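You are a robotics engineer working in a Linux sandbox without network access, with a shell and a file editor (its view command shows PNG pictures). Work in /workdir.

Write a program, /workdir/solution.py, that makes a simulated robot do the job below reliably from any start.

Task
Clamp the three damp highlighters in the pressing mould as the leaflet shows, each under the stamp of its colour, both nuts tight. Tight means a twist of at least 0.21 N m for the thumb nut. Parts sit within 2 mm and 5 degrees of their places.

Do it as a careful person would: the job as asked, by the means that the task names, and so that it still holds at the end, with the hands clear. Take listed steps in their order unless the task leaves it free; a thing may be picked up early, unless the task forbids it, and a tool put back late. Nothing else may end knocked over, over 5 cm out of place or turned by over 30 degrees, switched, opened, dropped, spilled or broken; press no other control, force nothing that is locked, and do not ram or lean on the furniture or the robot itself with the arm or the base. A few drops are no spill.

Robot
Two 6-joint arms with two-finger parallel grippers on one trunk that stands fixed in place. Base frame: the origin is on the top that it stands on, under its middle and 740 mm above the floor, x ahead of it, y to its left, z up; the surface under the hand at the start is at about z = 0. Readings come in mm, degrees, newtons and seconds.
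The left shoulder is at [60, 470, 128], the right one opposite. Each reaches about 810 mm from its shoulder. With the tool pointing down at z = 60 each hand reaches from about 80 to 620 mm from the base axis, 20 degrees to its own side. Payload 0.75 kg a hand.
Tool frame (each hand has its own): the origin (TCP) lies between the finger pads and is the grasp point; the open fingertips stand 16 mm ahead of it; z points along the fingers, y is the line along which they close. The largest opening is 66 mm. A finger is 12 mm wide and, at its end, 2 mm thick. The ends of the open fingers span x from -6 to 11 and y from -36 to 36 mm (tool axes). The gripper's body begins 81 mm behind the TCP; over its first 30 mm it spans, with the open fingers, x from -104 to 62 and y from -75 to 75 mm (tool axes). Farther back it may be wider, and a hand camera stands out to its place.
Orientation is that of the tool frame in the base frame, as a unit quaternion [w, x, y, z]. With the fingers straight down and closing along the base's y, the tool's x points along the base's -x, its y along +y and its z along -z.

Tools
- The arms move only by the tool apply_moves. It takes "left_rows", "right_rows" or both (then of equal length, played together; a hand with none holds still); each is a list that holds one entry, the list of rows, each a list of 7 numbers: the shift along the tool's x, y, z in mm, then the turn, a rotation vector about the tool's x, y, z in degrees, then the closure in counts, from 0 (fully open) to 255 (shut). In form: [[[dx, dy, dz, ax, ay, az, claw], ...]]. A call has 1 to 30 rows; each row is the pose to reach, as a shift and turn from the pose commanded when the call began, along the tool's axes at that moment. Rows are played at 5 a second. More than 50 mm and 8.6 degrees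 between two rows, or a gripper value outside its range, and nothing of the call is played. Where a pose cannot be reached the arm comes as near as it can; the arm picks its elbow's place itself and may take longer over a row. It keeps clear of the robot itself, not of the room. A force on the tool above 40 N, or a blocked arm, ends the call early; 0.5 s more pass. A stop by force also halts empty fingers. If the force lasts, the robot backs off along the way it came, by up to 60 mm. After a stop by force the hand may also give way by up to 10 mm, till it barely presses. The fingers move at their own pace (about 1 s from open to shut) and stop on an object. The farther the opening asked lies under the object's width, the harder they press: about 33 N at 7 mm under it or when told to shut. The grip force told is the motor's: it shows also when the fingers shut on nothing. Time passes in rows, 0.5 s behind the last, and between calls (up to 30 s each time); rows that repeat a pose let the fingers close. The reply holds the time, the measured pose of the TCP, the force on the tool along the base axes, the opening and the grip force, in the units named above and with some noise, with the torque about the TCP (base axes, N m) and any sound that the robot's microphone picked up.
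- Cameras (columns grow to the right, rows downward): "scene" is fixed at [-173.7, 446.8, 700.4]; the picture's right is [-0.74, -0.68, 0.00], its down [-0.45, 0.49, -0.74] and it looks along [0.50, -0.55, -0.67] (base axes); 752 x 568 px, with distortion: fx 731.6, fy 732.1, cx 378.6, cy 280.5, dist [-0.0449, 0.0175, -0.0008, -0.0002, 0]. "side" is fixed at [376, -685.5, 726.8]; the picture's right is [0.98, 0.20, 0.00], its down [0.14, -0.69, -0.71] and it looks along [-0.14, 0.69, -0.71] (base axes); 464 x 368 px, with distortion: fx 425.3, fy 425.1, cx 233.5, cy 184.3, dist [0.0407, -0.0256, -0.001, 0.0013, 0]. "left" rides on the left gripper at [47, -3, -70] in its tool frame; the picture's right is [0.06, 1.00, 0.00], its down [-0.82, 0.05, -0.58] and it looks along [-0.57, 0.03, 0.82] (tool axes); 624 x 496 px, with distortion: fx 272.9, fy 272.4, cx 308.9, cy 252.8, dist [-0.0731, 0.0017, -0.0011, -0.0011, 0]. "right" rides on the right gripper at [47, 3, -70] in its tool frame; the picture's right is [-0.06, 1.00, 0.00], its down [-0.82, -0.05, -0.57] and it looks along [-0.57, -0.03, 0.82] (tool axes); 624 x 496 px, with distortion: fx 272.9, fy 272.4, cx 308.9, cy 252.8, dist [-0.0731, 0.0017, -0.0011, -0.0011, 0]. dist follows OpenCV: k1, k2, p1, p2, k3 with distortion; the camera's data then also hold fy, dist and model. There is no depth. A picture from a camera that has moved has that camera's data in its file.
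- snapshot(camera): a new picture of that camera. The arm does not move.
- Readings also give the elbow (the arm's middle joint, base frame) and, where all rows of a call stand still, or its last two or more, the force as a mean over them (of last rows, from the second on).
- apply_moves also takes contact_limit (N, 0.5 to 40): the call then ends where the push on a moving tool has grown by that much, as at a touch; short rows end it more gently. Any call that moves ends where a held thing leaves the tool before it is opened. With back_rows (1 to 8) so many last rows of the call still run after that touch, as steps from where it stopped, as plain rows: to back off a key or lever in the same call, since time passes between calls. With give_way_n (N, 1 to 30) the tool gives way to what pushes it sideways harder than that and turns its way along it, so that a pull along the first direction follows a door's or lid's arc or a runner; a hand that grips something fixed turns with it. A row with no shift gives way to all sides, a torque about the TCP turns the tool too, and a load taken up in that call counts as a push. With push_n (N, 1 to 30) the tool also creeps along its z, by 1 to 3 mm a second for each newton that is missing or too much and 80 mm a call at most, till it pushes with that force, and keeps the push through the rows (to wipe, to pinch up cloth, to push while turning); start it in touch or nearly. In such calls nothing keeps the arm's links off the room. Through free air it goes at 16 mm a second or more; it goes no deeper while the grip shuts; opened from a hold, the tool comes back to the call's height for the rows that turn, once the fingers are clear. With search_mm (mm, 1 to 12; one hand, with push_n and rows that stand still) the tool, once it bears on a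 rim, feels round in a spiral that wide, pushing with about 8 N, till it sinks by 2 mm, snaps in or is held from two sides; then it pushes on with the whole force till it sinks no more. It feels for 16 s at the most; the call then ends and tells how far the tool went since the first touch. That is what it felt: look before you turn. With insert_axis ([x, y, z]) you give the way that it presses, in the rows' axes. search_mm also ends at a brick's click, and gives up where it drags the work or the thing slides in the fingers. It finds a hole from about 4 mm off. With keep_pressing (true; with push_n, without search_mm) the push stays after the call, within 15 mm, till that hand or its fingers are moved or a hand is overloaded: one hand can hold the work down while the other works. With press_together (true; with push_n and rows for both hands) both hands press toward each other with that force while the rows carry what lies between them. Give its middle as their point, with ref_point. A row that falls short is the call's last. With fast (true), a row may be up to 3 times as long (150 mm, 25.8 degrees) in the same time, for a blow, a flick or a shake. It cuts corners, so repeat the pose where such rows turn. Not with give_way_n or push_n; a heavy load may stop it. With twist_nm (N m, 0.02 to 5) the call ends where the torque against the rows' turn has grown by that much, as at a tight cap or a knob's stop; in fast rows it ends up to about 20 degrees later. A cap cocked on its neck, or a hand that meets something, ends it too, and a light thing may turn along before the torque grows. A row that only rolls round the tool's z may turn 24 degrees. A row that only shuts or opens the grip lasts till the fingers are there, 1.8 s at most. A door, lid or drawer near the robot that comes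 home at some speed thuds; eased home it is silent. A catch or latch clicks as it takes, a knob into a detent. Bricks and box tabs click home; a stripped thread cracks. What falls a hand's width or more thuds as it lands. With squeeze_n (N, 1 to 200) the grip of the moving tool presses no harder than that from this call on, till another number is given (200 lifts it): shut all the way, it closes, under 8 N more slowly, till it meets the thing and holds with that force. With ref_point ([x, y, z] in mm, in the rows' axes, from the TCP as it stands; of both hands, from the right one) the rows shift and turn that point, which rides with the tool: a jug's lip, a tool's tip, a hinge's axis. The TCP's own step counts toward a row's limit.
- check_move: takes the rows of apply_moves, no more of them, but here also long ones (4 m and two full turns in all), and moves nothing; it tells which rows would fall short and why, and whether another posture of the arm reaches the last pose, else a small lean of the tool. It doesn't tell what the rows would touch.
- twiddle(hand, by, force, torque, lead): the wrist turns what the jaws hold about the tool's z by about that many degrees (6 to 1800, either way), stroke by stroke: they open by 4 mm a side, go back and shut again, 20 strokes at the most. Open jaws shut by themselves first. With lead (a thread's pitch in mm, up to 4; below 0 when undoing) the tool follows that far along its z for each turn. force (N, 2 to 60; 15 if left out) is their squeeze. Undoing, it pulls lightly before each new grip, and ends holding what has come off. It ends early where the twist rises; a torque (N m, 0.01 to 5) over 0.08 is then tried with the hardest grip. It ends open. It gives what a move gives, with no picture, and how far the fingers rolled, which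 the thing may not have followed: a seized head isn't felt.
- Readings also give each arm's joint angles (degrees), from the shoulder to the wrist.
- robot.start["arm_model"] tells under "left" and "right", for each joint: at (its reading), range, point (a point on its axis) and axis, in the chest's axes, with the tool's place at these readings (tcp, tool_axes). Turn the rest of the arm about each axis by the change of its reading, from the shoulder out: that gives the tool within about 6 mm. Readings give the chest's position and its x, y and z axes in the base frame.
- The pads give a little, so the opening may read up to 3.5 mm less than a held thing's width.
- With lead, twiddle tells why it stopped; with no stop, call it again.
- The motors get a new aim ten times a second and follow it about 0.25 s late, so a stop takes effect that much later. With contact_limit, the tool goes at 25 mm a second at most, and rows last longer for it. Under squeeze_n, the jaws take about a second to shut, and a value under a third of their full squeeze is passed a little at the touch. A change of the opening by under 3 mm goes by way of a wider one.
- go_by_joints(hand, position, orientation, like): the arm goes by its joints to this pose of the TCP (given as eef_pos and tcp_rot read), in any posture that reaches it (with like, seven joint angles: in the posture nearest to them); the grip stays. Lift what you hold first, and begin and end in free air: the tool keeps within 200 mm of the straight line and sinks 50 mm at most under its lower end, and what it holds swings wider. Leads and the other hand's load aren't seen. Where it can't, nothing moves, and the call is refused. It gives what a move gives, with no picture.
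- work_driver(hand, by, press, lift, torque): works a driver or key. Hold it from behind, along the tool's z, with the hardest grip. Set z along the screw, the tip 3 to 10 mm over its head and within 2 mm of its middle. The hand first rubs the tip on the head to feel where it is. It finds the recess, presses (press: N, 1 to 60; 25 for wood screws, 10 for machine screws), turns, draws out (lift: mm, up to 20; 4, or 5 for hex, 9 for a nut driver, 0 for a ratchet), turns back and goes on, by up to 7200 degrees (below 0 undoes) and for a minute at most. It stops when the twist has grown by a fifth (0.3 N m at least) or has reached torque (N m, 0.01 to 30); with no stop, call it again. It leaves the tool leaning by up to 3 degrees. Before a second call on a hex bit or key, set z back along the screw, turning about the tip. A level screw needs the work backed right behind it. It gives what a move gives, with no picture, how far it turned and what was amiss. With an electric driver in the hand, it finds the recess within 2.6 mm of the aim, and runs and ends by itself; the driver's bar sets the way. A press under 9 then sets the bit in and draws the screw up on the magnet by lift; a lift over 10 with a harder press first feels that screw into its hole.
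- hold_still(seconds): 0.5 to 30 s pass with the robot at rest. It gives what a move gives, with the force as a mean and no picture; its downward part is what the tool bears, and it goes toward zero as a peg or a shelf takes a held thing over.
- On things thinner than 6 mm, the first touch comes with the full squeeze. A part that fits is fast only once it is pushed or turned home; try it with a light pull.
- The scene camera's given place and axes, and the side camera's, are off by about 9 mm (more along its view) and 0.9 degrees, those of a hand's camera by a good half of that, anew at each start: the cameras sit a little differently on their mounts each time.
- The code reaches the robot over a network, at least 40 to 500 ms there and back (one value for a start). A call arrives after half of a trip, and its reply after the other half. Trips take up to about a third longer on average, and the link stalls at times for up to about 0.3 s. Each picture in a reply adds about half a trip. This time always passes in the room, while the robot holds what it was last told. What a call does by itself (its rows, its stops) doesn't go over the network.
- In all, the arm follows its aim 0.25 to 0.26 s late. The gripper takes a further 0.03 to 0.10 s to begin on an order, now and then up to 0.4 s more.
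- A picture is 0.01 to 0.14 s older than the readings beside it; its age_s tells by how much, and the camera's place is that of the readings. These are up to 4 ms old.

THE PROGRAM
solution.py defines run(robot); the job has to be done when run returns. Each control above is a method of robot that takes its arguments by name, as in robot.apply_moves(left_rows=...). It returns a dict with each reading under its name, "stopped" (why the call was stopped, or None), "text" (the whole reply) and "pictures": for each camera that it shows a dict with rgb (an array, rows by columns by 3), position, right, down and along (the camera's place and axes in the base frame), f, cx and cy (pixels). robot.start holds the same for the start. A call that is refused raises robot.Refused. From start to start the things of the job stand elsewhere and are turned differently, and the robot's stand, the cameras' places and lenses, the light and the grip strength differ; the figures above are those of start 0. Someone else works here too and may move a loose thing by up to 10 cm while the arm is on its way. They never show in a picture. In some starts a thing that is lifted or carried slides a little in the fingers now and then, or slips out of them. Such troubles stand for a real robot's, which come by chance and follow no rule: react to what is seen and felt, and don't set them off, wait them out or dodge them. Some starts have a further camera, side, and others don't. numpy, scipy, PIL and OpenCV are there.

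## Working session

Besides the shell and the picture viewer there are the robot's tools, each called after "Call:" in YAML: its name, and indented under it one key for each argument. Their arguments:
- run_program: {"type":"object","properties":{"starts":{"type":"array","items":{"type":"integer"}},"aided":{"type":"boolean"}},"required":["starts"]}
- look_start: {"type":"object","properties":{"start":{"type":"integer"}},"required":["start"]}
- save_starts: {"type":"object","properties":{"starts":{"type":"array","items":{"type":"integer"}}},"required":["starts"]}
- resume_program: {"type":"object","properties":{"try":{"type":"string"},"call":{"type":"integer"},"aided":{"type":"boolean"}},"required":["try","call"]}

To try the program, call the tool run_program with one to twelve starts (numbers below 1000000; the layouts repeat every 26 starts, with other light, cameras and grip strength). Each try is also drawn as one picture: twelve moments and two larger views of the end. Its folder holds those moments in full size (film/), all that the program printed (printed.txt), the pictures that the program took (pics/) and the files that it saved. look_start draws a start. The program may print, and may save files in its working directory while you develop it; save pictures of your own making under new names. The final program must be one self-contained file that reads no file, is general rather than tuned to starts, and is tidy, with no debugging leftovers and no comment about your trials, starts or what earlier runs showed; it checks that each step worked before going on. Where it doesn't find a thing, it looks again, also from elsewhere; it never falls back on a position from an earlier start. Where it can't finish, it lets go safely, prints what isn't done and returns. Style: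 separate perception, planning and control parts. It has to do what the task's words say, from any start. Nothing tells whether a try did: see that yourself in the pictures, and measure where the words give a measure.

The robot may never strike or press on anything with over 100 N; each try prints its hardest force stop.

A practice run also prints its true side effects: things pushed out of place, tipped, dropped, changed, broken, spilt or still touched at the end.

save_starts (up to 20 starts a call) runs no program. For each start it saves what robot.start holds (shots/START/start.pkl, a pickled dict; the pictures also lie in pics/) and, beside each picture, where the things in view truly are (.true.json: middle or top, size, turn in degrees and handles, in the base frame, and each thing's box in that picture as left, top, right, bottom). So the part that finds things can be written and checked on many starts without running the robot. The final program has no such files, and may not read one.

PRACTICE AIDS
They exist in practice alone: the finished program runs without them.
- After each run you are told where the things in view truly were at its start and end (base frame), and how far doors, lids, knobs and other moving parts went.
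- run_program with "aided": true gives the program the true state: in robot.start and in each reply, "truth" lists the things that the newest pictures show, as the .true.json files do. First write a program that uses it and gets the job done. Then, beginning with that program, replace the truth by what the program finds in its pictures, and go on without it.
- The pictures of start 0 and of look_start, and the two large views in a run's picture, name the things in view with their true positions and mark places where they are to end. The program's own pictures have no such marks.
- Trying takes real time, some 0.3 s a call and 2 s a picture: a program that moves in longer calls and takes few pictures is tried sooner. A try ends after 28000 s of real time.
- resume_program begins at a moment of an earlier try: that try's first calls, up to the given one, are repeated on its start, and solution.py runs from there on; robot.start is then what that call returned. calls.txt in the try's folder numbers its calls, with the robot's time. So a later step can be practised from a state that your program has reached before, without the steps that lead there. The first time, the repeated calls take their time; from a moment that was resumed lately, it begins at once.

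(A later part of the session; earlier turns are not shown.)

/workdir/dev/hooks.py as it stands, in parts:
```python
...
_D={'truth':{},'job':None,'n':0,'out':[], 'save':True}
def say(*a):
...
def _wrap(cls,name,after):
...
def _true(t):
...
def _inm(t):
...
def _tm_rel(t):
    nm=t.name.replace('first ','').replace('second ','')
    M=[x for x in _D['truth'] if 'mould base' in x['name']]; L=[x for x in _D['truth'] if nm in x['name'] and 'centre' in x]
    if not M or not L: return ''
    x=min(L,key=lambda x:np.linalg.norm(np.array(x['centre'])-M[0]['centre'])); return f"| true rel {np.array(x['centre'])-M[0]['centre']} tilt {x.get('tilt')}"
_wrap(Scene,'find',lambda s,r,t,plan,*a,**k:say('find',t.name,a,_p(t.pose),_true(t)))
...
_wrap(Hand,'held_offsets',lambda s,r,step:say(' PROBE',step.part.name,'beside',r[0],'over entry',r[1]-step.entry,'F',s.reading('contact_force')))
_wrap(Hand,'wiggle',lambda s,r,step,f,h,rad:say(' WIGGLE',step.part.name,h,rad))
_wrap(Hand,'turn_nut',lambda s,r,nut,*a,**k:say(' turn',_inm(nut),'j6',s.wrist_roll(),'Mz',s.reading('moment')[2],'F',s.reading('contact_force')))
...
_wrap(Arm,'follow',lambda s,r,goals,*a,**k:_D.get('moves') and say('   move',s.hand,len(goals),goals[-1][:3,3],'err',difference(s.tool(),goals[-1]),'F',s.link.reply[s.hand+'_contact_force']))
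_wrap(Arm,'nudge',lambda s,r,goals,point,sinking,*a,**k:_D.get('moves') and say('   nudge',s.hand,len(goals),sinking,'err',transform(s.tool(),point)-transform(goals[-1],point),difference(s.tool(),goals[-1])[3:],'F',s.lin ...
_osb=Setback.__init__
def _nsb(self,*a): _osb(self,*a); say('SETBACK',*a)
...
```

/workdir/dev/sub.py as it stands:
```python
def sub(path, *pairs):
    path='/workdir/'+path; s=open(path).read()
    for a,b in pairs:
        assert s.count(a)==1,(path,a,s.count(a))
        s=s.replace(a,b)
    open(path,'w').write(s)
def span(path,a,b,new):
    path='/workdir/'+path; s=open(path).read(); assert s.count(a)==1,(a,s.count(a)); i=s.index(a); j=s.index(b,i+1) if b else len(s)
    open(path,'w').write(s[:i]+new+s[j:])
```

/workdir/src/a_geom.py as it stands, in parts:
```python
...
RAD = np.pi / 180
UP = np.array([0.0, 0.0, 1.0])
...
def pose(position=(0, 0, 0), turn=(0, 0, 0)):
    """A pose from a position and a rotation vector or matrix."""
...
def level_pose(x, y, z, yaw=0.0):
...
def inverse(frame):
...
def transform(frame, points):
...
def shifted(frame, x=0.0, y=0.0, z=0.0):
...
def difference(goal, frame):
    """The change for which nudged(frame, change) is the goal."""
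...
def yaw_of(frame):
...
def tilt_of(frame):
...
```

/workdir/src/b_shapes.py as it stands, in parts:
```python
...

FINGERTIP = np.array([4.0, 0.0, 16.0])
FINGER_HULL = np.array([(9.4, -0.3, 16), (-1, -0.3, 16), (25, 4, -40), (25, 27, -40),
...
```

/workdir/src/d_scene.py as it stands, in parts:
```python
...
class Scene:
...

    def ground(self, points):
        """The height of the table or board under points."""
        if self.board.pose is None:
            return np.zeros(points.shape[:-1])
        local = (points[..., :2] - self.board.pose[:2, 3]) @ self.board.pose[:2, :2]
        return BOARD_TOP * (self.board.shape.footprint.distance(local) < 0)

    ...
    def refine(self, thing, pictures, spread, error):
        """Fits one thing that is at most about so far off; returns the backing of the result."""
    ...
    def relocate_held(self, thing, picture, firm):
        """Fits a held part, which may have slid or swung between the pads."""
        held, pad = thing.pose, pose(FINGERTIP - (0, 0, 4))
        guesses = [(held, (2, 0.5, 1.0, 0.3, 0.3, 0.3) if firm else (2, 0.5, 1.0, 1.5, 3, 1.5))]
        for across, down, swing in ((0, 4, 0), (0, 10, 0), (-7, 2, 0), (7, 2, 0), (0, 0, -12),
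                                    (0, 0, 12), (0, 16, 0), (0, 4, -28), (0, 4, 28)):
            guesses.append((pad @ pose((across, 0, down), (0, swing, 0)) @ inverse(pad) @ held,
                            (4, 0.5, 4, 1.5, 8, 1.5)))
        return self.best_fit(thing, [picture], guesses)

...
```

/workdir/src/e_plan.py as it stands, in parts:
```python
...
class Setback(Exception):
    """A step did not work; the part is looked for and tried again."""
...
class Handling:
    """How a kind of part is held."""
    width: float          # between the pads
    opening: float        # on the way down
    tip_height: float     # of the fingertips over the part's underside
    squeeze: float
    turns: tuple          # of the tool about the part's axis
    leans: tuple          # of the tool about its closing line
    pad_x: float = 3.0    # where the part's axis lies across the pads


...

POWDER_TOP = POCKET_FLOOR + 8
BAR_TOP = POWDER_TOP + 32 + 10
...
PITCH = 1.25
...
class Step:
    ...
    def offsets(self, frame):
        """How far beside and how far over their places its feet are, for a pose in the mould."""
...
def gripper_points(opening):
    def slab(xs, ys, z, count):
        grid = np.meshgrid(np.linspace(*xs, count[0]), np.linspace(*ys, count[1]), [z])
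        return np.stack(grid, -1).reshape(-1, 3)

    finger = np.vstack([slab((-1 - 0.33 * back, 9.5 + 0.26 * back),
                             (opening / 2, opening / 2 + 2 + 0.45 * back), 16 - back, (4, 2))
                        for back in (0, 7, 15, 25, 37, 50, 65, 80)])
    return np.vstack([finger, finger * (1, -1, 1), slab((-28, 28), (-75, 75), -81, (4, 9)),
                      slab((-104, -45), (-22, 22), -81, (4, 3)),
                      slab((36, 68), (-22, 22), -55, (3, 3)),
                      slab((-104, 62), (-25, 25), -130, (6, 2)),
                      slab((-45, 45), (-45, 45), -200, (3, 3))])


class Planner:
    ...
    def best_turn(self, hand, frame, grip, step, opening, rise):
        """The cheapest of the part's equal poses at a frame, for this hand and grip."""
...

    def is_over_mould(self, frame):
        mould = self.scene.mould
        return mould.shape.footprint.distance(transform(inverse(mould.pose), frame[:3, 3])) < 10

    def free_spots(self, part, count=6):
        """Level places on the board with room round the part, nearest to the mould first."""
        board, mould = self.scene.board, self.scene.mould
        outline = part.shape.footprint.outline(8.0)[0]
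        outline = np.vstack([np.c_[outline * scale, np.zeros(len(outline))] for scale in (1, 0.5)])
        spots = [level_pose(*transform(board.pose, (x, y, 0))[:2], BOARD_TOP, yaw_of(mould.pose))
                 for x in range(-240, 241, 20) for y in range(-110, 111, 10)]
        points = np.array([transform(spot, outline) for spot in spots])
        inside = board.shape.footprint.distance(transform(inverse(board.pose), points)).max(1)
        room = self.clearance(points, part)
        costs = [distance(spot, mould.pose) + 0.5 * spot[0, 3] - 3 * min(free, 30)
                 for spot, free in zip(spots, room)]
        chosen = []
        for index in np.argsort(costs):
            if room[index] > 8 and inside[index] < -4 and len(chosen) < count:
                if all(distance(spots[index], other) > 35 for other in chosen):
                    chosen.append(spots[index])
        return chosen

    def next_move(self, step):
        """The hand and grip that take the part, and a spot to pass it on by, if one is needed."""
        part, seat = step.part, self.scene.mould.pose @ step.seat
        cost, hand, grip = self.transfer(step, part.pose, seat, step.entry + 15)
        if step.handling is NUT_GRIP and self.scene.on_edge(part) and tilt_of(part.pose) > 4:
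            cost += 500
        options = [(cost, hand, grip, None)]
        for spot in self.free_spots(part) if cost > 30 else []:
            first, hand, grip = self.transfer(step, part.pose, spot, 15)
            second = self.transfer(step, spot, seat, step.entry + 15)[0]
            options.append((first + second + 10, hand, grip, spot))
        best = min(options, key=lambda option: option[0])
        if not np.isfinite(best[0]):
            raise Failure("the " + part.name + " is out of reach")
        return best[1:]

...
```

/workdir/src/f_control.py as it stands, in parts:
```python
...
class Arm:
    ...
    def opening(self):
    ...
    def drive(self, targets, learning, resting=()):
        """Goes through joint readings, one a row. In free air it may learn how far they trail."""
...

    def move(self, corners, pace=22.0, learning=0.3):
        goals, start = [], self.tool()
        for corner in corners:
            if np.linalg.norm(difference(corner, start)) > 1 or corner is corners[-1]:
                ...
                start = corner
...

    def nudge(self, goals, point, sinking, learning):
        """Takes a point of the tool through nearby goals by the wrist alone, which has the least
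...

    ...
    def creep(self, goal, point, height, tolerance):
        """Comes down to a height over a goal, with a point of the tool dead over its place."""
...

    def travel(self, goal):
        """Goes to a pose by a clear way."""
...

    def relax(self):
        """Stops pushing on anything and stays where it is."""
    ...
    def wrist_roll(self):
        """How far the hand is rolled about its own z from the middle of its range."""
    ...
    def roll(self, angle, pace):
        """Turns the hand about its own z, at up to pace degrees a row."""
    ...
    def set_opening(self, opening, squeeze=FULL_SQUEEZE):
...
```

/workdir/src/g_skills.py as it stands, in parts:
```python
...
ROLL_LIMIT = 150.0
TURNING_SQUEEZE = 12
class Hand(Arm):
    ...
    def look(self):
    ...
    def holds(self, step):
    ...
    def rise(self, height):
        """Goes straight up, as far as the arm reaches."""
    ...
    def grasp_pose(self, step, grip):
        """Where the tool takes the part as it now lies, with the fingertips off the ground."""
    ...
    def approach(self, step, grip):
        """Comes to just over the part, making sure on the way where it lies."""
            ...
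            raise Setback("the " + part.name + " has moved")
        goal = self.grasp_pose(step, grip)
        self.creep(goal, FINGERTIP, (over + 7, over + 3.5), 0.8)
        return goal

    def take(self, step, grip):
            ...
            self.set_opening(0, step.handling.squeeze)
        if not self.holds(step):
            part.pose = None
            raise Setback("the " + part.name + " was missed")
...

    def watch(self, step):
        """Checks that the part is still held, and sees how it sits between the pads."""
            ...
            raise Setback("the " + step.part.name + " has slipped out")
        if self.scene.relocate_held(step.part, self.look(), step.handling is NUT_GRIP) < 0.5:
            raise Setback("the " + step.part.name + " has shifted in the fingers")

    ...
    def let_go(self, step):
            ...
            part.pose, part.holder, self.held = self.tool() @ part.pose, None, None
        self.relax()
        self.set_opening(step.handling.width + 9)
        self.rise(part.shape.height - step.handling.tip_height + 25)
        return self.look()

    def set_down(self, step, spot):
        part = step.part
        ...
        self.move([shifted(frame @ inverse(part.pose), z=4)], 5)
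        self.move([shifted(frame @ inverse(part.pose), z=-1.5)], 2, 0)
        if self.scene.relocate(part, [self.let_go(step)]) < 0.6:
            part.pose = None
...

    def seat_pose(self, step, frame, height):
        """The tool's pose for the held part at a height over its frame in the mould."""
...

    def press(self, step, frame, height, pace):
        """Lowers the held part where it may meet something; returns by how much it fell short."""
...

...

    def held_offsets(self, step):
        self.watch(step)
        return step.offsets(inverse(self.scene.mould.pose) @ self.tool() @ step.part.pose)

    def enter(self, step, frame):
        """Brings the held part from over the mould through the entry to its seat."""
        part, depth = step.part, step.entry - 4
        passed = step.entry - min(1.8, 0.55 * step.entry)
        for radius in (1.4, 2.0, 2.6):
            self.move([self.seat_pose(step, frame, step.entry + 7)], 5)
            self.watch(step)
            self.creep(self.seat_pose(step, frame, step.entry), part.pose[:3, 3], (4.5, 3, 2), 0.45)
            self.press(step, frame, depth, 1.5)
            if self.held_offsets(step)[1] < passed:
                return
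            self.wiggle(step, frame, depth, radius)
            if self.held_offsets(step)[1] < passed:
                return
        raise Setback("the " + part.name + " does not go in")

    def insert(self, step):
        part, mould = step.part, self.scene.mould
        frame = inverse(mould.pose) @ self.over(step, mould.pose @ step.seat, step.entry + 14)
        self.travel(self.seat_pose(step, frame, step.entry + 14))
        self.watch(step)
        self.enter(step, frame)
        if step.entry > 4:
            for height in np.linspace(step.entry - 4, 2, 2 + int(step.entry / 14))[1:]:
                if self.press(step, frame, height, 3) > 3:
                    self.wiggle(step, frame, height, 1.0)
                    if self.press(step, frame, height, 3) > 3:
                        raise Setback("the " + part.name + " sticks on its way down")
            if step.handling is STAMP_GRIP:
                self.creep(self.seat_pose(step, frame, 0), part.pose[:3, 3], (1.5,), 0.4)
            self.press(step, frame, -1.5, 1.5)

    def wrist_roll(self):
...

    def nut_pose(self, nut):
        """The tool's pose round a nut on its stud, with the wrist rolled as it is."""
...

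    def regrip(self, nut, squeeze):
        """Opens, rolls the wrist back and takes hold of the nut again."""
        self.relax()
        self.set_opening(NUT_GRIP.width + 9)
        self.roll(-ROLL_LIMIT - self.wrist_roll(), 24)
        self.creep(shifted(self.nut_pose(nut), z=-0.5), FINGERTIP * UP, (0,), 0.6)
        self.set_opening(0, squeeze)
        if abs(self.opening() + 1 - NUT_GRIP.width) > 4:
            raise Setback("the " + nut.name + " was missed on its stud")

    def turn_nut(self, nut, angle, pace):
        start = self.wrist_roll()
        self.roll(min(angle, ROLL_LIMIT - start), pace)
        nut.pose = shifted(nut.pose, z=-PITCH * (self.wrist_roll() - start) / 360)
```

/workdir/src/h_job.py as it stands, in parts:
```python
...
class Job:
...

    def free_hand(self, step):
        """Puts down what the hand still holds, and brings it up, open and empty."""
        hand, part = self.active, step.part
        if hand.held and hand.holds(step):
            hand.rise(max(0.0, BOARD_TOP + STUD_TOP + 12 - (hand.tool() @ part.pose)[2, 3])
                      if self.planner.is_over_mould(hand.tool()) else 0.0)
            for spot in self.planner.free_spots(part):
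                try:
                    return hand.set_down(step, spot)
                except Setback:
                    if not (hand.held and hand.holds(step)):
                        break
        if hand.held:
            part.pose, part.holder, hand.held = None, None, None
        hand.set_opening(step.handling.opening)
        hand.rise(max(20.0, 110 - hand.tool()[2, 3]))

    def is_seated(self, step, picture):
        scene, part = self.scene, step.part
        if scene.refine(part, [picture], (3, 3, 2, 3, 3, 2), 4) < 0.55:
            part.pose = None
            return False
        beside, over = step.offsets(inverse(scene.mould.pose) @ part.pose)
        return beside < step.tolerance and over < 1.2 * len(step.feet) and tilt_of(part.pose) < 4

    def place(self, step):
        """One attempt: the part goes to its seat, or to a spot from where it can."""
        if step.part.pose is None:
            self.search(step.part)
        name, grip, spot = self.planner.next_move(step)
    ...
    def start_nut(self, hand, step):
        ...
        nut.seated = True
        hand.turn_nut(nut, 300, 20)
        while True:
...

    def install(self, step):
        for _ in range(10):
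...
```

```bash
cd /workdir; python3 - <<'EOF'
exec(open('/workdir/dev/sub.py').read())
sub('src/b_shapes.py',("FINGERTIP = np.array([4.0, 0.0, 16.0])","FINGERTIP = np.array([4.0, 0.0, 17.3])"))
span('src/f_control.py',"    def nudge(self","    def travel(self",'''    def nudge(self, goal, point, sinking, learning=0.0):
        """Brings a point of the tool to a goal close by with the wrist, which has least friction.

        The shoulder joins in where the height is to change. The tool leans a little for it."""
        joints, tool = self.joints(), self.tool()
        jacobian = self.kinematics.jacobian(joints)[1]
        rates = np.vstack([jacobian[:3] + np.cross(jacobian[3:].T * RAD, tool[:3, :3] @ point).T,
                           jacobian[5]])
        resting, wanted = ([0, 2], [0, 1, 2, 3]) if sinking else ([0, 1, 2], [0, 1, 3])
        rates[:, resting] = 0
        change = np.r_[transform(goal, point) - transform(tool, point), difference(goal, tool)[5]]
        target = joints + np.linalg.pinv(rates[wanted]) @ change[wanted]
        return self.drive(np.linspace(joints, target, 2 + int(abs(change[2]) / 2.5))[1:],
                          learning, resting)

    def miss(self, goal, point):
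        """How far a point of the tool is beside and over its goal; a wrong heading counts too."""
        tool = self.tool()
        x, y, z = transform(tool, point) - transform(goal, point)
        return np.linalg.norm([x, y, difference(goal, tool)[5]]), z

    def settle(self, goal, point, tolerance, band, learning=0.15):
        """Every move ends a little off, by chance: aims anew till a point is near enough its goal."""
        for _ in range(10):
            beside, over = self.miss(goal, point)
            if beside < tolerance and abs(over) < band:
                break
            self.nudge(goal, point, abs(over) > 0.8 * band, learning)
        return self.miss(goal, point)

''')
sub('src/f_control.py',("pace=22.0, learning=0.3","pace=22.0, learning=0.2"))
span('src/e_plan.py',"    pad_x: float = 3.0","POWDER_TOP =",'''    firm: bool = False    # its tilt shows poorly in pictures, so it is taken as it was gripped
    pad_x: float = 3.0    # where the part's axis lies across the pads


ANY_TURN = tuple(range(0, 360, 15))
PAN_GRIP = Handling(44, 58, 2.8, 14, ANY_TURN, (0, -8, 8))
PLATE_GRIP = Handling(56, 66, 2.2, 30, (0, 180), (0, -7, 7, -14, 14, -21, 21))
STAMP_GRIP = Handling(21, 40, 12.5, 25, ANY_TURN, (0, -8, 8, -16, 16), True)
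BAR_GRIP = Handling(26, 44, 2.2, 30, (0, 180), (0, -7, 7, -14, 14, -21, 21))
NUT_GRIP = Handling(29.5, 46, 4.0, 20, ANY_TURN, (0,), True, 0.0)

''')
sub('src/e_plan.py',("opening / 2 + 2 + 0.45 * back), 16 - back, (4, 2))","opening / 2 + 2 + 0.45 * back),\n                             FINGERTIP[2] - back, (4, 2))"),
("def free_spots(self, part, count=6):","def free_spots(self, part, count):"),
("self.free_spots(part) if cost > 30","self.free_spots(part, 8) if cost > 30"),
('''    def next_move(self, step):''','''    def resting_place(self, step, hand):
        """The free spot where this hand puts down most easily what it holds, if there is one."""
        options = [self.best_turn(hand, spot, inverse(step.part.pose), step, step.handling.opening, 15)
                   for spot in self.free_spots(step.part, 16)]
        return min(options, key=lambda option: option[0], default=(np.inf, None))[1]

    def next_move(self, step):'''))
sub('src/d_scene.py',("(2, 0.5, 1.0, 0.3, 0.3, 0.3) if firm","(1.5, 0.5, 0.4, 0.15, 0.15, 0.3) if firm"))
span('src/g_skills.py',"        goal = self.grasp_pose(step, grip)\n        self.creep",'''        if not self.holds(step):
            part.pose = None''','''        return self.grasp_pose(step, grip), over

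    def take(self, step, grip):
        part = step.part
        self.set_opening(step.handling.opening)
        goal, over = self.approach(step, grip)
        self.move([shifted(goal, z=over + 5)], 5)
        self.settle(shifted(goal, z=over + 5), FINGERTIP, 1.8, 3.0)
        self.move([shifted(goal, z=2)], 4, 0)
        if self.settle(goal, FINGERTIP, 0.9, 0.9, 0.1)[1] < 2.5:
            self.set_opening(0, step.handling.squeeze)
''')
sub('src/g_skills.py',("step.handling is NUT_GRIP) < 0.5","step.handling.firm) < 0.45"),
("self.look(), step.handling is NUT_GRIP)\n","self.look(), step.handling.firm)\n"),
("        self.relax()\n        self.set_opening(step.handling.width + 9)\n        self.rise","        self.set_opening(step.handling.width + 9)\n        self.rise"),
("""        self.move([shifted(frame @ inverse(part.pose), z=-1.5)], 2, 0)
""","""        self.settle(shifted(frame @ inverse(part.pose), z=0.3), part.pose[:3, 3], 3.0, 1.2, 0)
"""))
span('src/g_skills.py',"    def press(self","    def nut_pose",'''    def held_offsets(self, step):
        self.watch(step)
        return step.offsets(inverse(self.scene.mould.pose) @ self.tool() @ step.part.pose)

    def enter(self, step, frame):
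        """Brings the held part from over the mould a little way on to the studs, or into its well."""
        for _ in range(5):
            self.move([self.seat_pose(step, frame, step.entry + 7)], 5)
            self.watch(step)
            point = step.part.pose[:3, 3]
            if step.entry < 4:
                return
            self.settle(self.seat_pose(step, frame, step.entry + 3.5), point, 0.5, 1.5)
            self.nudge(self.seat_pose(step, frame, step.entry - 4.5), point, True)
            if self.held_offsets(step)[1] < step.entry - 1.8:
                return
        raise Setback("the " + step.part.name + " does not go in")

    def insert(self, step):
        """Brings the held part to its seat; a pan is let go just over its shallow pocket."""
        part, mould = step.part, self.scene.mould
        frame = inverse(mould.pose) @ self.over(step, mould.pose @ step.seat, step.entry + 14)
        self.travel(self.seat_pose(step, frame, step.entry + 14))
        self.watch(step)
        self.enter(step, frame)
        point = part.pose[:3, 3]
        for height in np.linspace(step.entry - 4.5, 8, 1 + int(step.entry / 14))[1:]:
            goal = self.seat_pose(step, frame, height)
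            self.move([goal], 3, 0)
            if self.settle(goal, point, 1.2, 2.5, 0)[1] > 4:
                raise Setback("the " + part.name + " sticks on its way down")
        goal = self.seat_pose(step, frame, step.entry + 1.0 if step.entry < 4 else 0.5)
        if self.settle(goal, point, 0.45 * step.tolerance, 1.3, 0.1)[1] > 3:
            raise Setback("the " + part.name + " does not go all the way down")

''')
sub('src/g_skills.py',("        self.creep(shifted(self.nut_pose(nut), z=-0.5), FINGERTIP * UP, (0,), 0.6)\n","""        goal = shifted(self.nut_pose(nut), z=-0.5)
        self.move([goal])
        self.settle(goal, FINGERTIP * UP, 0.7, 1.3)
"""))
span('src/g_skills.py',"    def regrip(self",None,'''    def regrip(self, nut, squeeze):
        """Opens, rolls the wrist back and takes hold of the nut again."""
        self.open_wide_of(nut)
        self.roll(-ROLL_LIMIT - self.wrist_roll(), 24)
        goal = shifted(self.nut_pose(nut), z=-0.5)
        self.move([goal])
        self.settle(goal, FINGERTIP * UP, 0.7, 1.3)
        self.set_opening(0, squeeze)
        if abs(self.opening() + 1 - NUT_GRIP.width) > 4:
            raise Setback("the " + nut.name + " was missed on its stud")

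    def open_wide_of(self, nut):
        if self.opening() < NUT_GRIP.width + 6:
            self.relax()
            self.set_opening(NUT_GRIP.width + 9)

    def turn_nut(self, nut, angle, pace):
        start = self.wrist_roll()
        self.roll(min(angle, ROLL_LIMIT - start), pace)
        nut.pose = shifted(nut.pose, z=-PITCH * (self.wrist_roll() - start) / 360)

    def gauge_nut(self, nut):
        """Sees how high a nut stands on its stud."""
        self.open_wide_of(nut)
        if self.scene.refine(nut, [self.look()], (0.3, 0.3, 2, 0.1, 0.1, 0.1), 3) < 0.5:
            raise Setback("the " + nut.name + " is not seen on its stud")
        return self.scene.in_mould(nut)[2, 3]

    def run_down(self, nut, height):
        """Screws a nut down till its underside is at this height in the mould."""
        for _ in range(8):
            gap = self.gauge_nut(nut) - height
            if gap < 0.25:
                return
            for angle in np.diff(np.minimum([0, 300, 600, 900], gap / PITCH * 360)):
                if angle > 30:
                    self.regrip(nut, TURNING_SQUEEZE)
                    self.turn_nut(nut, angle, 20)
        raise Setback("the " + nut.name + " does not go down its thread")
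''')
sub('src/d_scene.py',("    def ground(self, points):",'''    def in_mould(self, thing):
        return inverse(self.mould.pose) @ thing.pose

    def ground(self, points):'''))
span('src/h_job.py',"    def free_hand(self","    def place(self",'''    def free_hand(self, step):
        """Puts down what the hand still holds, and brings it up, open and empty."""
        hand, part = self.active, step.part
        if hand.held and hand.holds(step):
            spot = self.planner.resting_place(step, hand.hand)
            try:
                if spot is not None:
                    return hand.set_down(step, spot)
            except Setback as setback:
                print(setback)
        if hand.held:
            if hand.holds(step):
                hand.touch_down()
            part.pose, part.holder, hand.held = None, None, None
        hand.set_opening(step.handling.opening)
        hand.rise(max(20.0, 110 - hand.tool()[2, 3]))

    def is_seated(self, step, picture):
        scene, part = self.scene, step.part
        lying = scene.in_mould(part)
        part.pose = scene.mould.pose @ level_pose(*lying[:2, 3], step.seat[2, 3], yaw_of(lying))
        spread = (3, 3, 0.1, 0.1, 0.1, 2) if step.handling.firm else (3, 3, 2, 3, 3, 2)
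        if scene.refine(part, [picture], spread, 4) < 0.55:
            part.pose = None
            return False
        beside, over = step.offsets(scene.in_mould(part))
        return beside < step.tolerance and over < 1.2 * len(step.feet) and tilt_of(part.pose) < 3

''')
span('src/h_job.py',"        hand.turn_nut(nut, 300, 20)","    def install(self",'''        hand.nudge(shifted(hand.tool(), z=-1.5), FINGERTIP, True)
        hand.turn_nut(nut, 300, 20)
        hand.run_down(nut, BAR_TOP + 0.6)
        hand.rise(40)

''')
sub('src/g_skills.py',("    def set_down(self, step, spot):",'''    def touch_down(self):
        """Lowers the hand till what it holds meets something."""
        goal = self.tool()
        while goal[2, 3] > FINGERTIP[2] + 2 and difference(self.tool(), goal)[2] < 4:
            goal = shifted(goal, z=-5)
            self.move([goal], 3, 0)
        self.relax()

    def set_down(self, step, spot):'''))
span('src/e_plan.py',"    def is_over_mould","    def free_spots","")
s=open('/workdir/dev/hooks.py').read()
s='\n'.join(l for l in s.split('\n') if not l.startswith("_wrap(Hand,'wiggle'") and not l.startswith("_wrap(Arm,'nudge'"))
s=s.replace("_osb=Setback","""_wrap(Arm,'nudge',lambda s,r,goal,point,sinking,*a,**k:_D.get('moves') and say('   nudge',s.hand,sinking,'err',transform(s.tool(),point)-transform(goal,point),difference(s.tool(),goal)[3:],'F',s.link.reply[s.hand+'_contact_force']))
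_wrap(Arm,'settle',lambda s,r,goal,point,tol,band,*a,**k:(r[0]>tol or abs(r[1])>band) and say('  UNSETTLED',np.array(r),tol,band))
_wrap(Hand,'gauge_nut',lambda s,r,nut:say(' GAUGE',_inm(nut),_true(nut),_tm_rel(nut)))
_osb=Setback""")
open('/workdir/dev/hooks.py','w').write(s)
EOF
./build.sh
```

```text
1955 solution.py
```

Call:
run_program:
  starts: [1,3,5,7]
  aided: true

```text
start 1: the program ran to its end; ended at 767 s after 500 calls; force stops 0; side effects: none; picture: runs/015_start1/film.png
truly, at the start (base frame, mm): damp gold pan middle [430.0, 168.0, 19.0], turned 90.0 degrees; gold stamp middle [250.0, 71.0, 24.0], turned 71.0 degrees; damp rose pan middle [270.0, 168.0, 19.0], turned 90.0 degrees; rose stamp middle [337.0, -330.0, 16.0], turned -73.0 degrees; damp bronze pan middle [350.0, 168.0, 19.0], turned 90.0 degrees; bronze stamp middle [477.0, -304.0, 21.0], turned -150.0 degrees; guide plate middle [472.0, -97.0, 14.0], turned 88.0 degrees; clamp bar middle [139.0, 60.0, 5.0], turned 82.0 degrees; thumb nut middle [200.0, -195.0, 10.0], turned -120.0 degrees; thumb nut middle [267.0, -169.0, 17.0], turned 70.0 degrees; mould base middle [345.0, -10.0, 46.0], turned -90.0 degrees; grey work board middle [350.0, -10.0, 8.0], turned -90.0 degrees; mould leaflet middle [615.0, -10.0, 133.0], turned -90.0 degrees; white wash cloth middle [305.0, -442.0, 19.0]
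truly, at the end (base frame, mm): damp gold pan middle [352.0, 33.0, 25.0], turned 65.0 degrees; gold stamp middle [352.0, 32.0, 45.0], turned 62.0 degrees; damp rose pan middle [358.0, -19.0, 26.0], turned 4.0 degrees; rose stamp middle [357.0, -19.0, 45.0], turned -36.0 degrees; damp bronze pan middle [363.0, -71.0, 26.0], turned 65.0 degrees; bronze stamp middle [363.0, -71.0, 45.0], turned -98.0 degrees; guide plate middle [357.0, -19.0, 30.0], turned 96.0 degrees; clamp bar middle [357.0, -20.0, 68.0], turned 95.0 degrees; thumb nut middle [366.0, -106.0, 83.0], turned 81.0 degrees; thumb nut middle [349.0, 68.0, 79.0], turned -136.0 degrees; white wash cloth middle [305.0, -442.0, 19.0]; mould base middle [357.0, -19.0, 46.0], turned -84.0 degrees; white tray middle [125.0, -662.0, 18.0], turned -90.0 degrees; grey work board middle [351.0, -9.0, 8.0], turned -90.0 degrees
the guide plate does not go in
the second nut was missed on its stud

start 3: the program ran to its end; ended at 771 s after 578 calls; force stops 0; side effects: none; picture: runs/015_start3/film.png
truly, at the start (base frame, mm): damp gold pan middle [380.0, 168.0, 19.0], turned 90.0 degrees; gold stamp middle [212.0, 16.0, 24.0], turned 154.0 degrees; damp rose pan middle [220.0, 168.0, 19.0], turned 90.0 degrees; rose stamp middle [310.0, -194.0, 24.0], turned 64.0 degrees; damp bronze pan middle [300.0, 168.0, 19.0], turned 90.0 degrees; bronze stamp middle [116.0, 57.0, 16.0], turned 53.0 degrees; guide plate middle [400.0, -10.0, 14.0], turned -90.0 degrees; clamp bar middle [138.0, -140.0, 12.0], turned -179.0 degrees; thumb nut middle [202.0, -231.0, 17.0], turned 91.0 degrees; thumb nut middle [273.0, -278.0, 17.0], turned 107.0 degrees; mould base middle [295.0, -10.0,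 46.0], turned -90.0 degrees; grey work board middle [300.0, -10.0, 8.0], turned -90.0 degrees; mould leaflet middle [565.0, -10.0, 133.0], turned -90.0 degrees; white wash cloth middle [255.0, -442.0, 19.0]
truly, at the end (base frame, mm): damp gold pan middle [295.0, 42.0, 25.0], turned 59.0 degrees; gold stamp middle [295.0, 41.0, 45.0], turned 170.0 degrees; damp rose pan middle [295.0, -10.0, 25.0], turned 135.0 degrees; rose stamp middle [295.0, -9.0, 45.0], turned 78.0 degrees; damp bronze pan middle [295.0, -62.0, 25.0], turned 135.0 degrees; bronze stamp middle [295.0, -61.0, 45.0], turned 38.0 degrees; guide plate middle [295.0, -9.0, 30.0], turned -90.0 degrees; clamp bar middle [295.0, -9.0, 66.0], turned -90.0 degrees; thumb nut middle [295.0, 77.0, 80.0], turned 96.0 degrees; thumb nut middle [295.0, -97.0, 80.0], turned -17.0 degrees; white wash cloth middle [255.0, -442.0, 19.0]; mould base middle [295.0, -10.0, 46.0], turned -90.0 degrees; grey work board middle [300.0, -10.0, 8.0], turned -90.0 degrees; white tray middle [75.0, -662.0, 18.0], turned -90.0 degrees
the guide plate does not go in
the guide plate does not go in

start 5: the program ran to its end; ended at 674 s after 465 calls; force stops 0; side effects: none; picture: runs/015_start5/film.png
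truly, at the start (base frame, mm): damp gold pan middle [380.0, 168.0, 19.0], turned 90.0 degrees; gold stamp middle [488.0, -312.0, 16.0], turned 120.0 degrees; damp rose pan middle [220.0, 168.0, 19.0], turned 90.0 degrees; rose stamp middle [376.0, -158.0, 24.0], turned 10.0 degrees; damp bronze pan middle [300.0, 168.0, 19.0], turned 90.0 degrees; bronze stamp middle [176.0, -261.0, 24.0], turned 163.0 degrees; guide plate middle [400.0, -10.0, 14.0], turned -90.0 degrees; clamp bar middle [195.0, -10.0, 13.0], turned -90.0 degrees; thumb nut middle [374.0, -275.0, 17.0], turned 84.0 degrees; thumb nut middle [118.0, -34.0, 9.0], turned -127.0 degrees; mould base middle [295.0, -10.0, 46.0], turned -90.0 degrees; grey work board middle [300.0, -10.0, 8.0], turned -90.0 degrees; mould leaflet middle [561.0, -36.0, 133.0], turned -89.0 degrees; white wash cloth middle [255.0, -442.0, 19.0]
truly, at the end (base frame, mm): damp gold pan middle [295.0, 42.0, 25.0], turned 91.0 degrees; gold stamp middle [296.0, 42.0, 45.0], turned 179.0 degrees; damp rose pan middle [295.0, -10.0, 25.0], turned 106.0 degrees; rose stamp middle [296.0, -9.0, 45.0], turned 40.0 degrees; damp bronze pan middle [295.0, -62.0, 25.0], turned 75.0 degrees; bronze stamp middle [296.0, -61.0, 45.0], turned 177.0 degrees; guide plate middle [296.0, -9.0, 30.0], turned -90.0 degrees; clamp bar middle [295.0, -11.0, 66.0], turned -90.0 degrees; thumb nut middle [295.0, -97.0, 80.0], turned 28.0 degrees; thumb nut middle [295.0, 77.0, 80.0], turned -171.0 degrees; white wash cloth middle [255.0, -442.0, 19.0]; mould base middle [295.0, -10.0, 46.0], turned -90.0 degrees; grey work board middle [300.0, -10.0, 8.0], turned -90.0 degrees; white tray middle [75.0, -662.0, 18.0], turned -90.0 degrees
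the guide plate does not go in

start 7: the program ran to its end; ended at 623 s after 435 calls; force stops 0; side effects: none; picture: runs/015_start7/film.png
truly, at the start (base frame, mm): damp gold pan middle [380.0, 168.0, 19.0], turned 90.0 degrees; gold stamp middle [388.0, -357.0, 16.0], turned -93.0 degrees; damp rose pan middle [220.0, 168.0, 19.0], turned 90.0 degrees; rose stamp middle [179.0, -271.0, 24.0], turned 127.0 degrees; damp bronze pan middle [300.0, 168.0, 19.0], turned 90.0 degrees; bronze stamp middle [94.0, 108.0, 16.0], turned -155.0 degrees; guide plate middle [400.0, -10.0, 14.0], turned -90.0 degrees; clamp bar middle [195.0, -10.0, 13.0], turned -90.0 degrees; thumb nut middle [325.0, -156.0, 17.0], turned -24.0 degrees; thumb nut middle [394.0, -214.0, 17.0], turned -85.0 degrees; mould base middle [295.0, -10.0, 46.0], turned -90.0 degrees; grey work board middle [300.0, -10.0, 8.0], turned -90.0 degrees; mould leaflet middle [557.0, -31.0, 133.0], turned -90.0 degrees; white wash cloth middle [255.0, -442.0, 19.0]
truly, at the end (base frame, mm): damp gold pan middle [294.0, 43.0, 25.0], turned 104.0 degrees; gold stamp middle [294.0, 42.0, 45.0], turned -35.0 degrees; damp rose pan middle [295.0, -9.0, 25.0], turned 59.0 degrees; rose stamp middle [295.0, -9.0, 45.0], turned 171.0 degrees; damp bronze pan middle [295.0, -61.0, 25.0], turned 28.0 degrees; bronze stamp middle [295.0, -61.0, 45.0], turned -155.0 degrees; guide plate middle [295.0, -10.0, 30.0], turned -90.0 degrees; clamp bar middle [295.0, -10.0, 66.0], turned -90.0 degrees; thumb nut middle [294.0, 77.0, 80.0], turned -66.0 degrees; thumb nut middle [295.0, -97.0, 80.0], turned -120.0 degrees; white wash cloth middle [255.0, -442.0, 19.0]; mould base middle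 [295.0, -10.0, 46.0], turned -90.0 degrees; grey work board middle [300.0, -10.0, 8.0], turned -90.0 degrees; white tray middle [75.0, -662.0, 18.0], turned -90.0 degrees
```

```bash
cd /workdir; cat > dev/tr.sh <<'EOF'
#!/bin/bash
# tr.sh run from to [grep-pattern] : compact trace
awk -v a=$2 -v b=$3 '{n=substr($1,2)+0} n>=a && n<=b' /workdir/runs/$1/trace.txt | grep -E "${4:-.}" | sed -E 's/ +/ /g; s/^\[([0-9]+) [0-9]+s\]/\1/; s/\[ /[/g; s/ \]/]/g; s/np.float64//g; s/est-true/e-t/; s/guide |clamp |first |second //' | cut -c1-${W:-150}
EOF
chmod +x dev/tr.sh; for s in 1 3 5 7; do echo S$s; dev/tr.sh 015_start$s 0 999 "PROBE (guide|clamp|.* nut)" | awk '{printf "%s %s %s/%s; ", $1,$3,$5,$8}'; echo; dev/tr.sh 015_start$s 0 999 "SEATED" | sed -E "s/ SEATED//; s/'in mould \[[^]]*\]', //; s/true rel//" | cut -c1-80 | paste - - ; done; dev/tr.sh 015_start5 100 135 "plate|nudge"
```

```text
S1
130 plate 1.13/-0.11; 138 plate 0.31/-0.86; 143 plate 0.83/-0.33; 149 plate 0.36/-1.19; 154 plate 0.79/-0.67; 178 plate 0.96/-0.67; 187 plate 0.51/-8.82; 303 bar 0.60/-2.37; 346 nut 0.70/-5.14; 450 nut 0.37/-5.02; 
42 gold pan True ([0.22, -0.37], (0.2)) |  [0. 52. -20.] tilt 0	69 rose pan True ([0.73, -0.46], (0.6)) |  [0. 0. -20.] tilt 0
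111 bronze pan True ([0.25, -0.93], (0.9)) |  [0. -52. -20.] tilt 0	196 plate True ([0.33, 0.16], (0.2)) |  [0. 1. -16.] tilt 0
229 gold stamp True ([0.35, 0.01], (0.1)) |  [1. 52. -1.] tilt 0	256 rose stamp True ([0.53, 0.03], (0.1)) |  [0. 1. -1.] tilt 0
282 bronze stamp True ([0.56, 0.02], (0.1)) |  [1. -51. -1.] tilt 0	308 bar True ([0.6, -0.8], (0.2)) |  [0. -1. 20.] tilt 0
S3
113 plate 0.30/-1.18; 118 plate 1.20/-0.54; 124 plate 1.70/-0.12; 130 plate 1.33/0.16; 137 plate 0.68/-0.89; 165 plate 0.44/1.23; 179 plate 1.51/0.35; 185 plate 0.91/-0.19; 191 plate 1.72/-1.20; 202 plate 1.24/-0.15; 235 plate 0.30/-0.93; 249 plate 1.01/-3.51; 360 bar 0.91/-1.66; 370 bar 1.27/-1.90; 417 nut 0.46/-4.06; 522 nut 1.29/-0.71; 529 nut 0.84/-2.66; 
43 gold pan True ([0.27, -0.2], (0.4)) |  [0. 52. -20.] tilt 0	63 rose pan True ([0.39, -0.32], (0.2)) |  [0. 0. -20.] tilt 0
90 bronze pan True ([0.57, -0.71], (0.4)) |  [0. -52. -20.] tilt 0	257 plate True ([0.32, 0.18], (0.2)) |  [0. 1. -16.] tilt 0
280 gold stamp True ([0.83, 0.05], (0.1)) |  [0. 51. -1.] tilt 0	305 rose stamp True ([0.53, 0.04], (0.1)) |  [0. 1. -1.] tilt 0
332 bronze stamp True ([0.31, 0.02], (0.1)) |  [0. -51. -1.] tilt 0	376 bar True ([1.33, -0.21], (0.3)) |  [0. 1. 20.] tilt 0
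S5
105 plate 1.09/-0.34; 111 plate 1.20/-1.11; 117 plate 1.29/-0.36; 125 plate 0.51/-0.82; 133 plate 0.46/-0.94; 161 plate 0.31/-0.96; 167 plate 0.92/-4.41; 299 bar 1.24/-2.61; 324 nut 0.16/-4.26; 408 nut 0.47/-3.45; 
35 gold pan True ([0.11, -0.4], (0.4)) |  [0. 52. -20.] tilt 0	63 rose pan True ([0.09, -0.39], (0.6)) |  [0. 0. -20.] tilt 0
85 bronze pan True ([0.19, -0.57], (0.6)) |  [0. -52. -20.] tilt 0	176 plate True ([0.85, 0.84], (0.3)) |  [0. 0. -16.] tilt 0
201 gold stamp True ([0.54, 0.03], (0.1)) |  [1. 52. -1.] tilt 0	242 rose stamp True ([0.7, 0.03], (0.0)) |  [1. 1. -1.] tilt 0
280 bronze stamp True ([0.42, 0.02], (0.0)) |  [0. -51. -1.] tilt 0	304 bar True ([1.25, -1.04], (0.4)) |  [0. -1. 20.] tilt 0
S7
108 plate 0.92/-2.39; 248 bar 1.23/-3.24; 295 nut 0.77/-3.77; 381 nut 0.65/-3.75; 
36 gold pan True ([0.43, -0.16], (0.7)) |  [0. 52. -20.] tilt 0	61 rose pan True ([0.47, -0.19], (0.6)) |  [0. 0. -20.] tilt 0
88 bronze pan True ([0.25, -0.9], (0.5)) |  [0. -52. -20.] tilt 0	116 plate True ([0.6, 0.69], (0.3)) |  [0. 0. -16.] tilt 0
151 gold stamp False ([1.28, 0.03], (0.1)) |  [0. 51. -1.] tilt 0	174 gold stamp True ([0.48, 0.03], (0.1)) |  [0. 52. -1.] tilt 0
198 rose stamp True ([0.72, 0.03], (0.1)) |  [0. 1. -1.] tilt 0	224 bronze stamp True ([0.38, 0.01], (0.1)) |  [0. -52. -1.] tilt 0
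253 bar True ([0.31, -0.32], (0.2)) |  [0. -1. 20.] tilt 0	
101 held plate 0.92 [-4.2 0.1 -19.4] yaw 0.0 tilt [6.8 -0.8] w 55.70 | e-t [2.7 1.8 0.7] ttilt 0 tz [89.0, 103.0]
102 nudge right True err [0.6 0.2 -2.4] [-0.6 0.3 -0.2] F [-2.6, -5.6, -2.2]
103 nudge right True err [-0.1 -0.1 -0.8] [-0.6 0.4 0.1] F [1.6, 2.4, -2.7]
104 nudge right True err [0. 0.9 3.3] [-0.7 0.6 0.2] F [-3.3, -8.0, 3.1]
105 held plate 0.89 [-4. 0.2 -19.4] yaw 0.1 tilt [5.8 -0.9] w 55.70 | e-t [3.2 1.1 0.5] ttilt 1 tz [82.0, 95.0]
105 PROBE plate beside 1.09 over entry -0.34 F [-3.3, -8.0, 3.1]
107 held plate 0.92 [-4.1 0.1 -19.4] yaw 0.1 tilt [5.8 -1.] w 55.70 | e-t [3.5 0.8 0.4] ttilt 0 tz [90.0, 103.0]
108 nudge right True err [0.3 0.4 0.3] [-0.4 0.1 -0.1] F [0.6, -0.4, -0.5]
109 nudge right False err [0.1 -0. 0.] [-0.4 0.1 0.] F [0.9, 0.9, -1.2]
110 nudge right True err [0.6 0.1 2.4] [-0.8 0.2 0.4] F [-0.5, -1.5, 1.7]
111 held plate 0.89 [-4. 0.2 -19.5] yaw 0.1 tilt [5.8 -0.9] w 55.70 | e-t [2.8 1.2 1.] ttilt 1 tz [79.0, 95.0]
111 PROBE plate beside 1.20 over entry -1.11 F [-0.5, -1.5, 1.7]
113 held plate 0.90 [-4.1 0.1 -19.4] yaw 0.1 tilt [5.8 -1.] w 55.70 | e-t [3.5 1.1 0.6] ttilt 0 tz [90.0, 103.0]
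114 nudge right True err [-0.7 -1.4 -2.] [-0.7 0.5 0.1] F [-2.0, -3.5, -1.2]
115 nudge right True err [-0.1 -0.2 -0.2] [-0.3 0.2 -0.2] F [2.1, 3.2, -1.1]
116 nudge right True err [0.9 0.5 4.2] [-0.3 0.2 0.1] F [-2.2, -6.1, 2.8]
117 held plate 0.89 [-3.8 0.2 -19.6] yaw 0.1 tilt [5.2 -0.7] w 55.70 | e-t [2.6 0.9 0.5] ttilt 0 tz [83.0, 95.0]
117 PROBE plate beside 1.29 over entry -0.36 F [-2.2, -6.1, 2.8]
119 held plate 0.88 [-3.8 0.2 -19.6] yaw 0.1 tilt [5.2 -0.6] w 55.70 | e-t [3.3 1.4 0.7] ttilt 0 tz [90.0, 104.0]
120 nudge right True err [0.7 0.1 -0.7] [-0.2 0.1 0.] F [-1.3, -3.2, -0.7]
121 nudge right False err [-0.6 -0. -0.8] [-0.3 0.4 -0.1] F [0.1, 0.5, -0.8]
122 nudge right False err [-0.6 -0. -0.8] [-0.3 0.4 -0.1] F [1.4, 2.6, -0.3]
123 nudge right False err [-0.5 -0.1 -0.7] [-0.3 0.4 -0.1] F [-0.2, 3.0, -1.0]
124 nudge right True err [0.5 0.4 3.5] [-0.4 0.3 -0.1] F [-2.1, -4.4, 4.6]
125 held plate 0.92 [-3.8 0.2 -19.5] yaw 0.2 tilt [4.3 -0.7] w 55.70 | e-t [3.4 1.4 0.9] ttilt 0 tz [82.0, 95.0]
125 PROBE plate beside 0.51 over entry -0.82 F [-2.1, -4.4, 4.6]
127 held plate 0.93 [-3.8 0.1 -19.5] yaw 0.2 tilt [4.3 -0.9] w 55.70 | e-t [2.5 1.5 1.1] ttilt 0 tz [91.0, 104.0]
128 nudge right True err [0.6 1.1 3.] [0.5 0.2 0.2] F [0.1, 0.8, 0.7]
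129 nudge right True err [-0.2 -1. -0.1] [-0.1 0.3 0.1] F [-2.1, -3.5, -1.6]
130 nudge right False err [0.4 0.5 -0.1] [0.2 0.2 -0.2] F [1.7, 3.4, -0.3]
131 nudge right False err [-0.1 -0.3 -0.3] [-0. 0.4 0.1] F [1.9, 2.1, -1.2]
132 nudge right True err [-0.2 0.2 3.1] [-0.1 0.5 0.1] F [-1.5, -3.8, 5.8]
133 held plate 0.91 [-3.8 0.1 -19.5] yaw 0.2 tilt [3.9 -0.7] w 55.70 | e-t [3. 1.4 0.8] ttilt 0 tz [82.0, 94.0]
133 PROBE plate beside 0.46 over entry -0.94 F [-1.5, -3.8, 5.8]
133 SETBACK the plate does not go in
135 held plate 0.98 [-3. 0.1 -19.6] yaw 0.2 tilt [4.2 -0.5] w 55.70 | e-t [3.2 2.2 0.2] ttilt 0 tz [18.0, 31.0]
```

```bash
cd /workdir; dev/tr.sh 015_start1 380 500 "GAUGE|turn|UNSET|SETBACK|FIND|PROBE|reply|held"
```

```text
381 turn in mould [-87.2 -0.6 66.] j6 149.60 Mz 0.08 F [2.0, -4.0, 0.1]
387 turn in mould [-87.2 -0.6 65.] j6 149.63 Mz 0.01 F [-0.7, 1.2, 2.2]
390 GAUGE in mould [-87.3 -0.7 64.7] | e-t [-0.6 0.4 0.4] ttilt 0 tz [72.0, 89.0] | true rel [0. 87. 35.] tilt 0
394 turn in mould [-87.3 -0.7 64.1] j6 25.25 Mz 0.04 F [-0.9, 3.6, -4.3]
397 GAUGE in mould [-87. -0.5 65.1] | e-t [-0.8 0.5 1.7] ttilt 0 tz [72.0, 89.0] | true rel [0. 87. 34.] tilt 0
407 turn in mould [-87. -0.5 64.1] j6 132.10 Mz 0.05 F [-1.1, 0.2, -0.8]
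410 GAUGE in mould [-87.2 -0.4 63.5] | e-t [-0.8 -0.3 1.2] ttilt 0 tz [71.0, 88.0] | true rel [0. 87. 33.] tilt 0
425 held nut 1.00 [-0.8 -0.1 -22.4] yaw 0.0 tilt [0.3 0.2] w 29.20 | e-t [-0.4 0.8 -0.6] ttilt 10 tz [11.0, 35.0]
427 held nut 1.00 [-0.8 -0.1 -22.5] yaw 0.0 tilt [0.3 0.2] w 29.20 | e-t [0.1 0.5 -1.2] ttilt 1 tz [21.0, 39.0]
443 held nut 1.00 [-0. -0. -21.8] yaw 0.1 tilt [-0. -0.1] w 29.00 | e-t [0. -0.3 -0.1] ttilt 0 tz [21.0, 39.0]
445 held nut 1.00 [0. -0. -21.9] yaw 0.1 tilt [-0.1 -0.1] w 29.00 | e-t [-1.2 0.1 1.1] ttilt 0 tz [97.0, 114.0]
447 held nut 1.00 [0.1 -0. -21.9] yaw 0.1 tilt [-0.1 -0.1] w 29.00 | e-t [-0.5 -0.2 0.6] ttilt 0 tz [91.0, 109.0]
450 held nut 1.00 [-0.2 0.1 -21.7] yaw 0.1 tilt [-0.1 -0.1] w 29.00 | e-t [-0.5 -0.7 0.8] ttilt 0 tz [78.0, 95.0]
450 PROBE nut beside 0.37 over entry -5.02 F [-3.4, -4.8, -0.8]
452 turn in mould [87. 0. 69.4] j6 149.15 Mz 0.04 F [-2.6, -2.7, 3.1]
455 GAUGE in mould [87.1 -0.3 70.4] | e-t [-0.9 -0.8 1.2] ttilt 0 tz [78.0, 95.0] | true rel [0. 87. 33.] tilt 0
461 turn in mould [87.1 -0.3 69.4] j6 149.44 Mz 0.02 F [1.5, 2.3, -0.2]
467 turn in mould [87.1 -0.3 68.3] j6 149.34 Mz 0.07 F [-2.5, -1.7, 0.0]
473 turn in mould [87.1 -0.3 67.3] j6 148.43 Mz 0.13 F [2.7, 3.2, -0.1]
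476 GAUGE in mould [87.2 -0.3 67.3] | e-t [-0.9 0.1 1.1] ttilt 0 tz [75.0, 92.0] | true rel [0. 88. 33.] tilt 0
481 turn in mould [87.2 -0.3 66.2] j6 148.34 Mz 0.23 F [6.8, 14.4, 0.2]
495 UNSETTLED [1.9 4.3] 0.70 1.30
496 SETBACK the nut was missed on its stud
```

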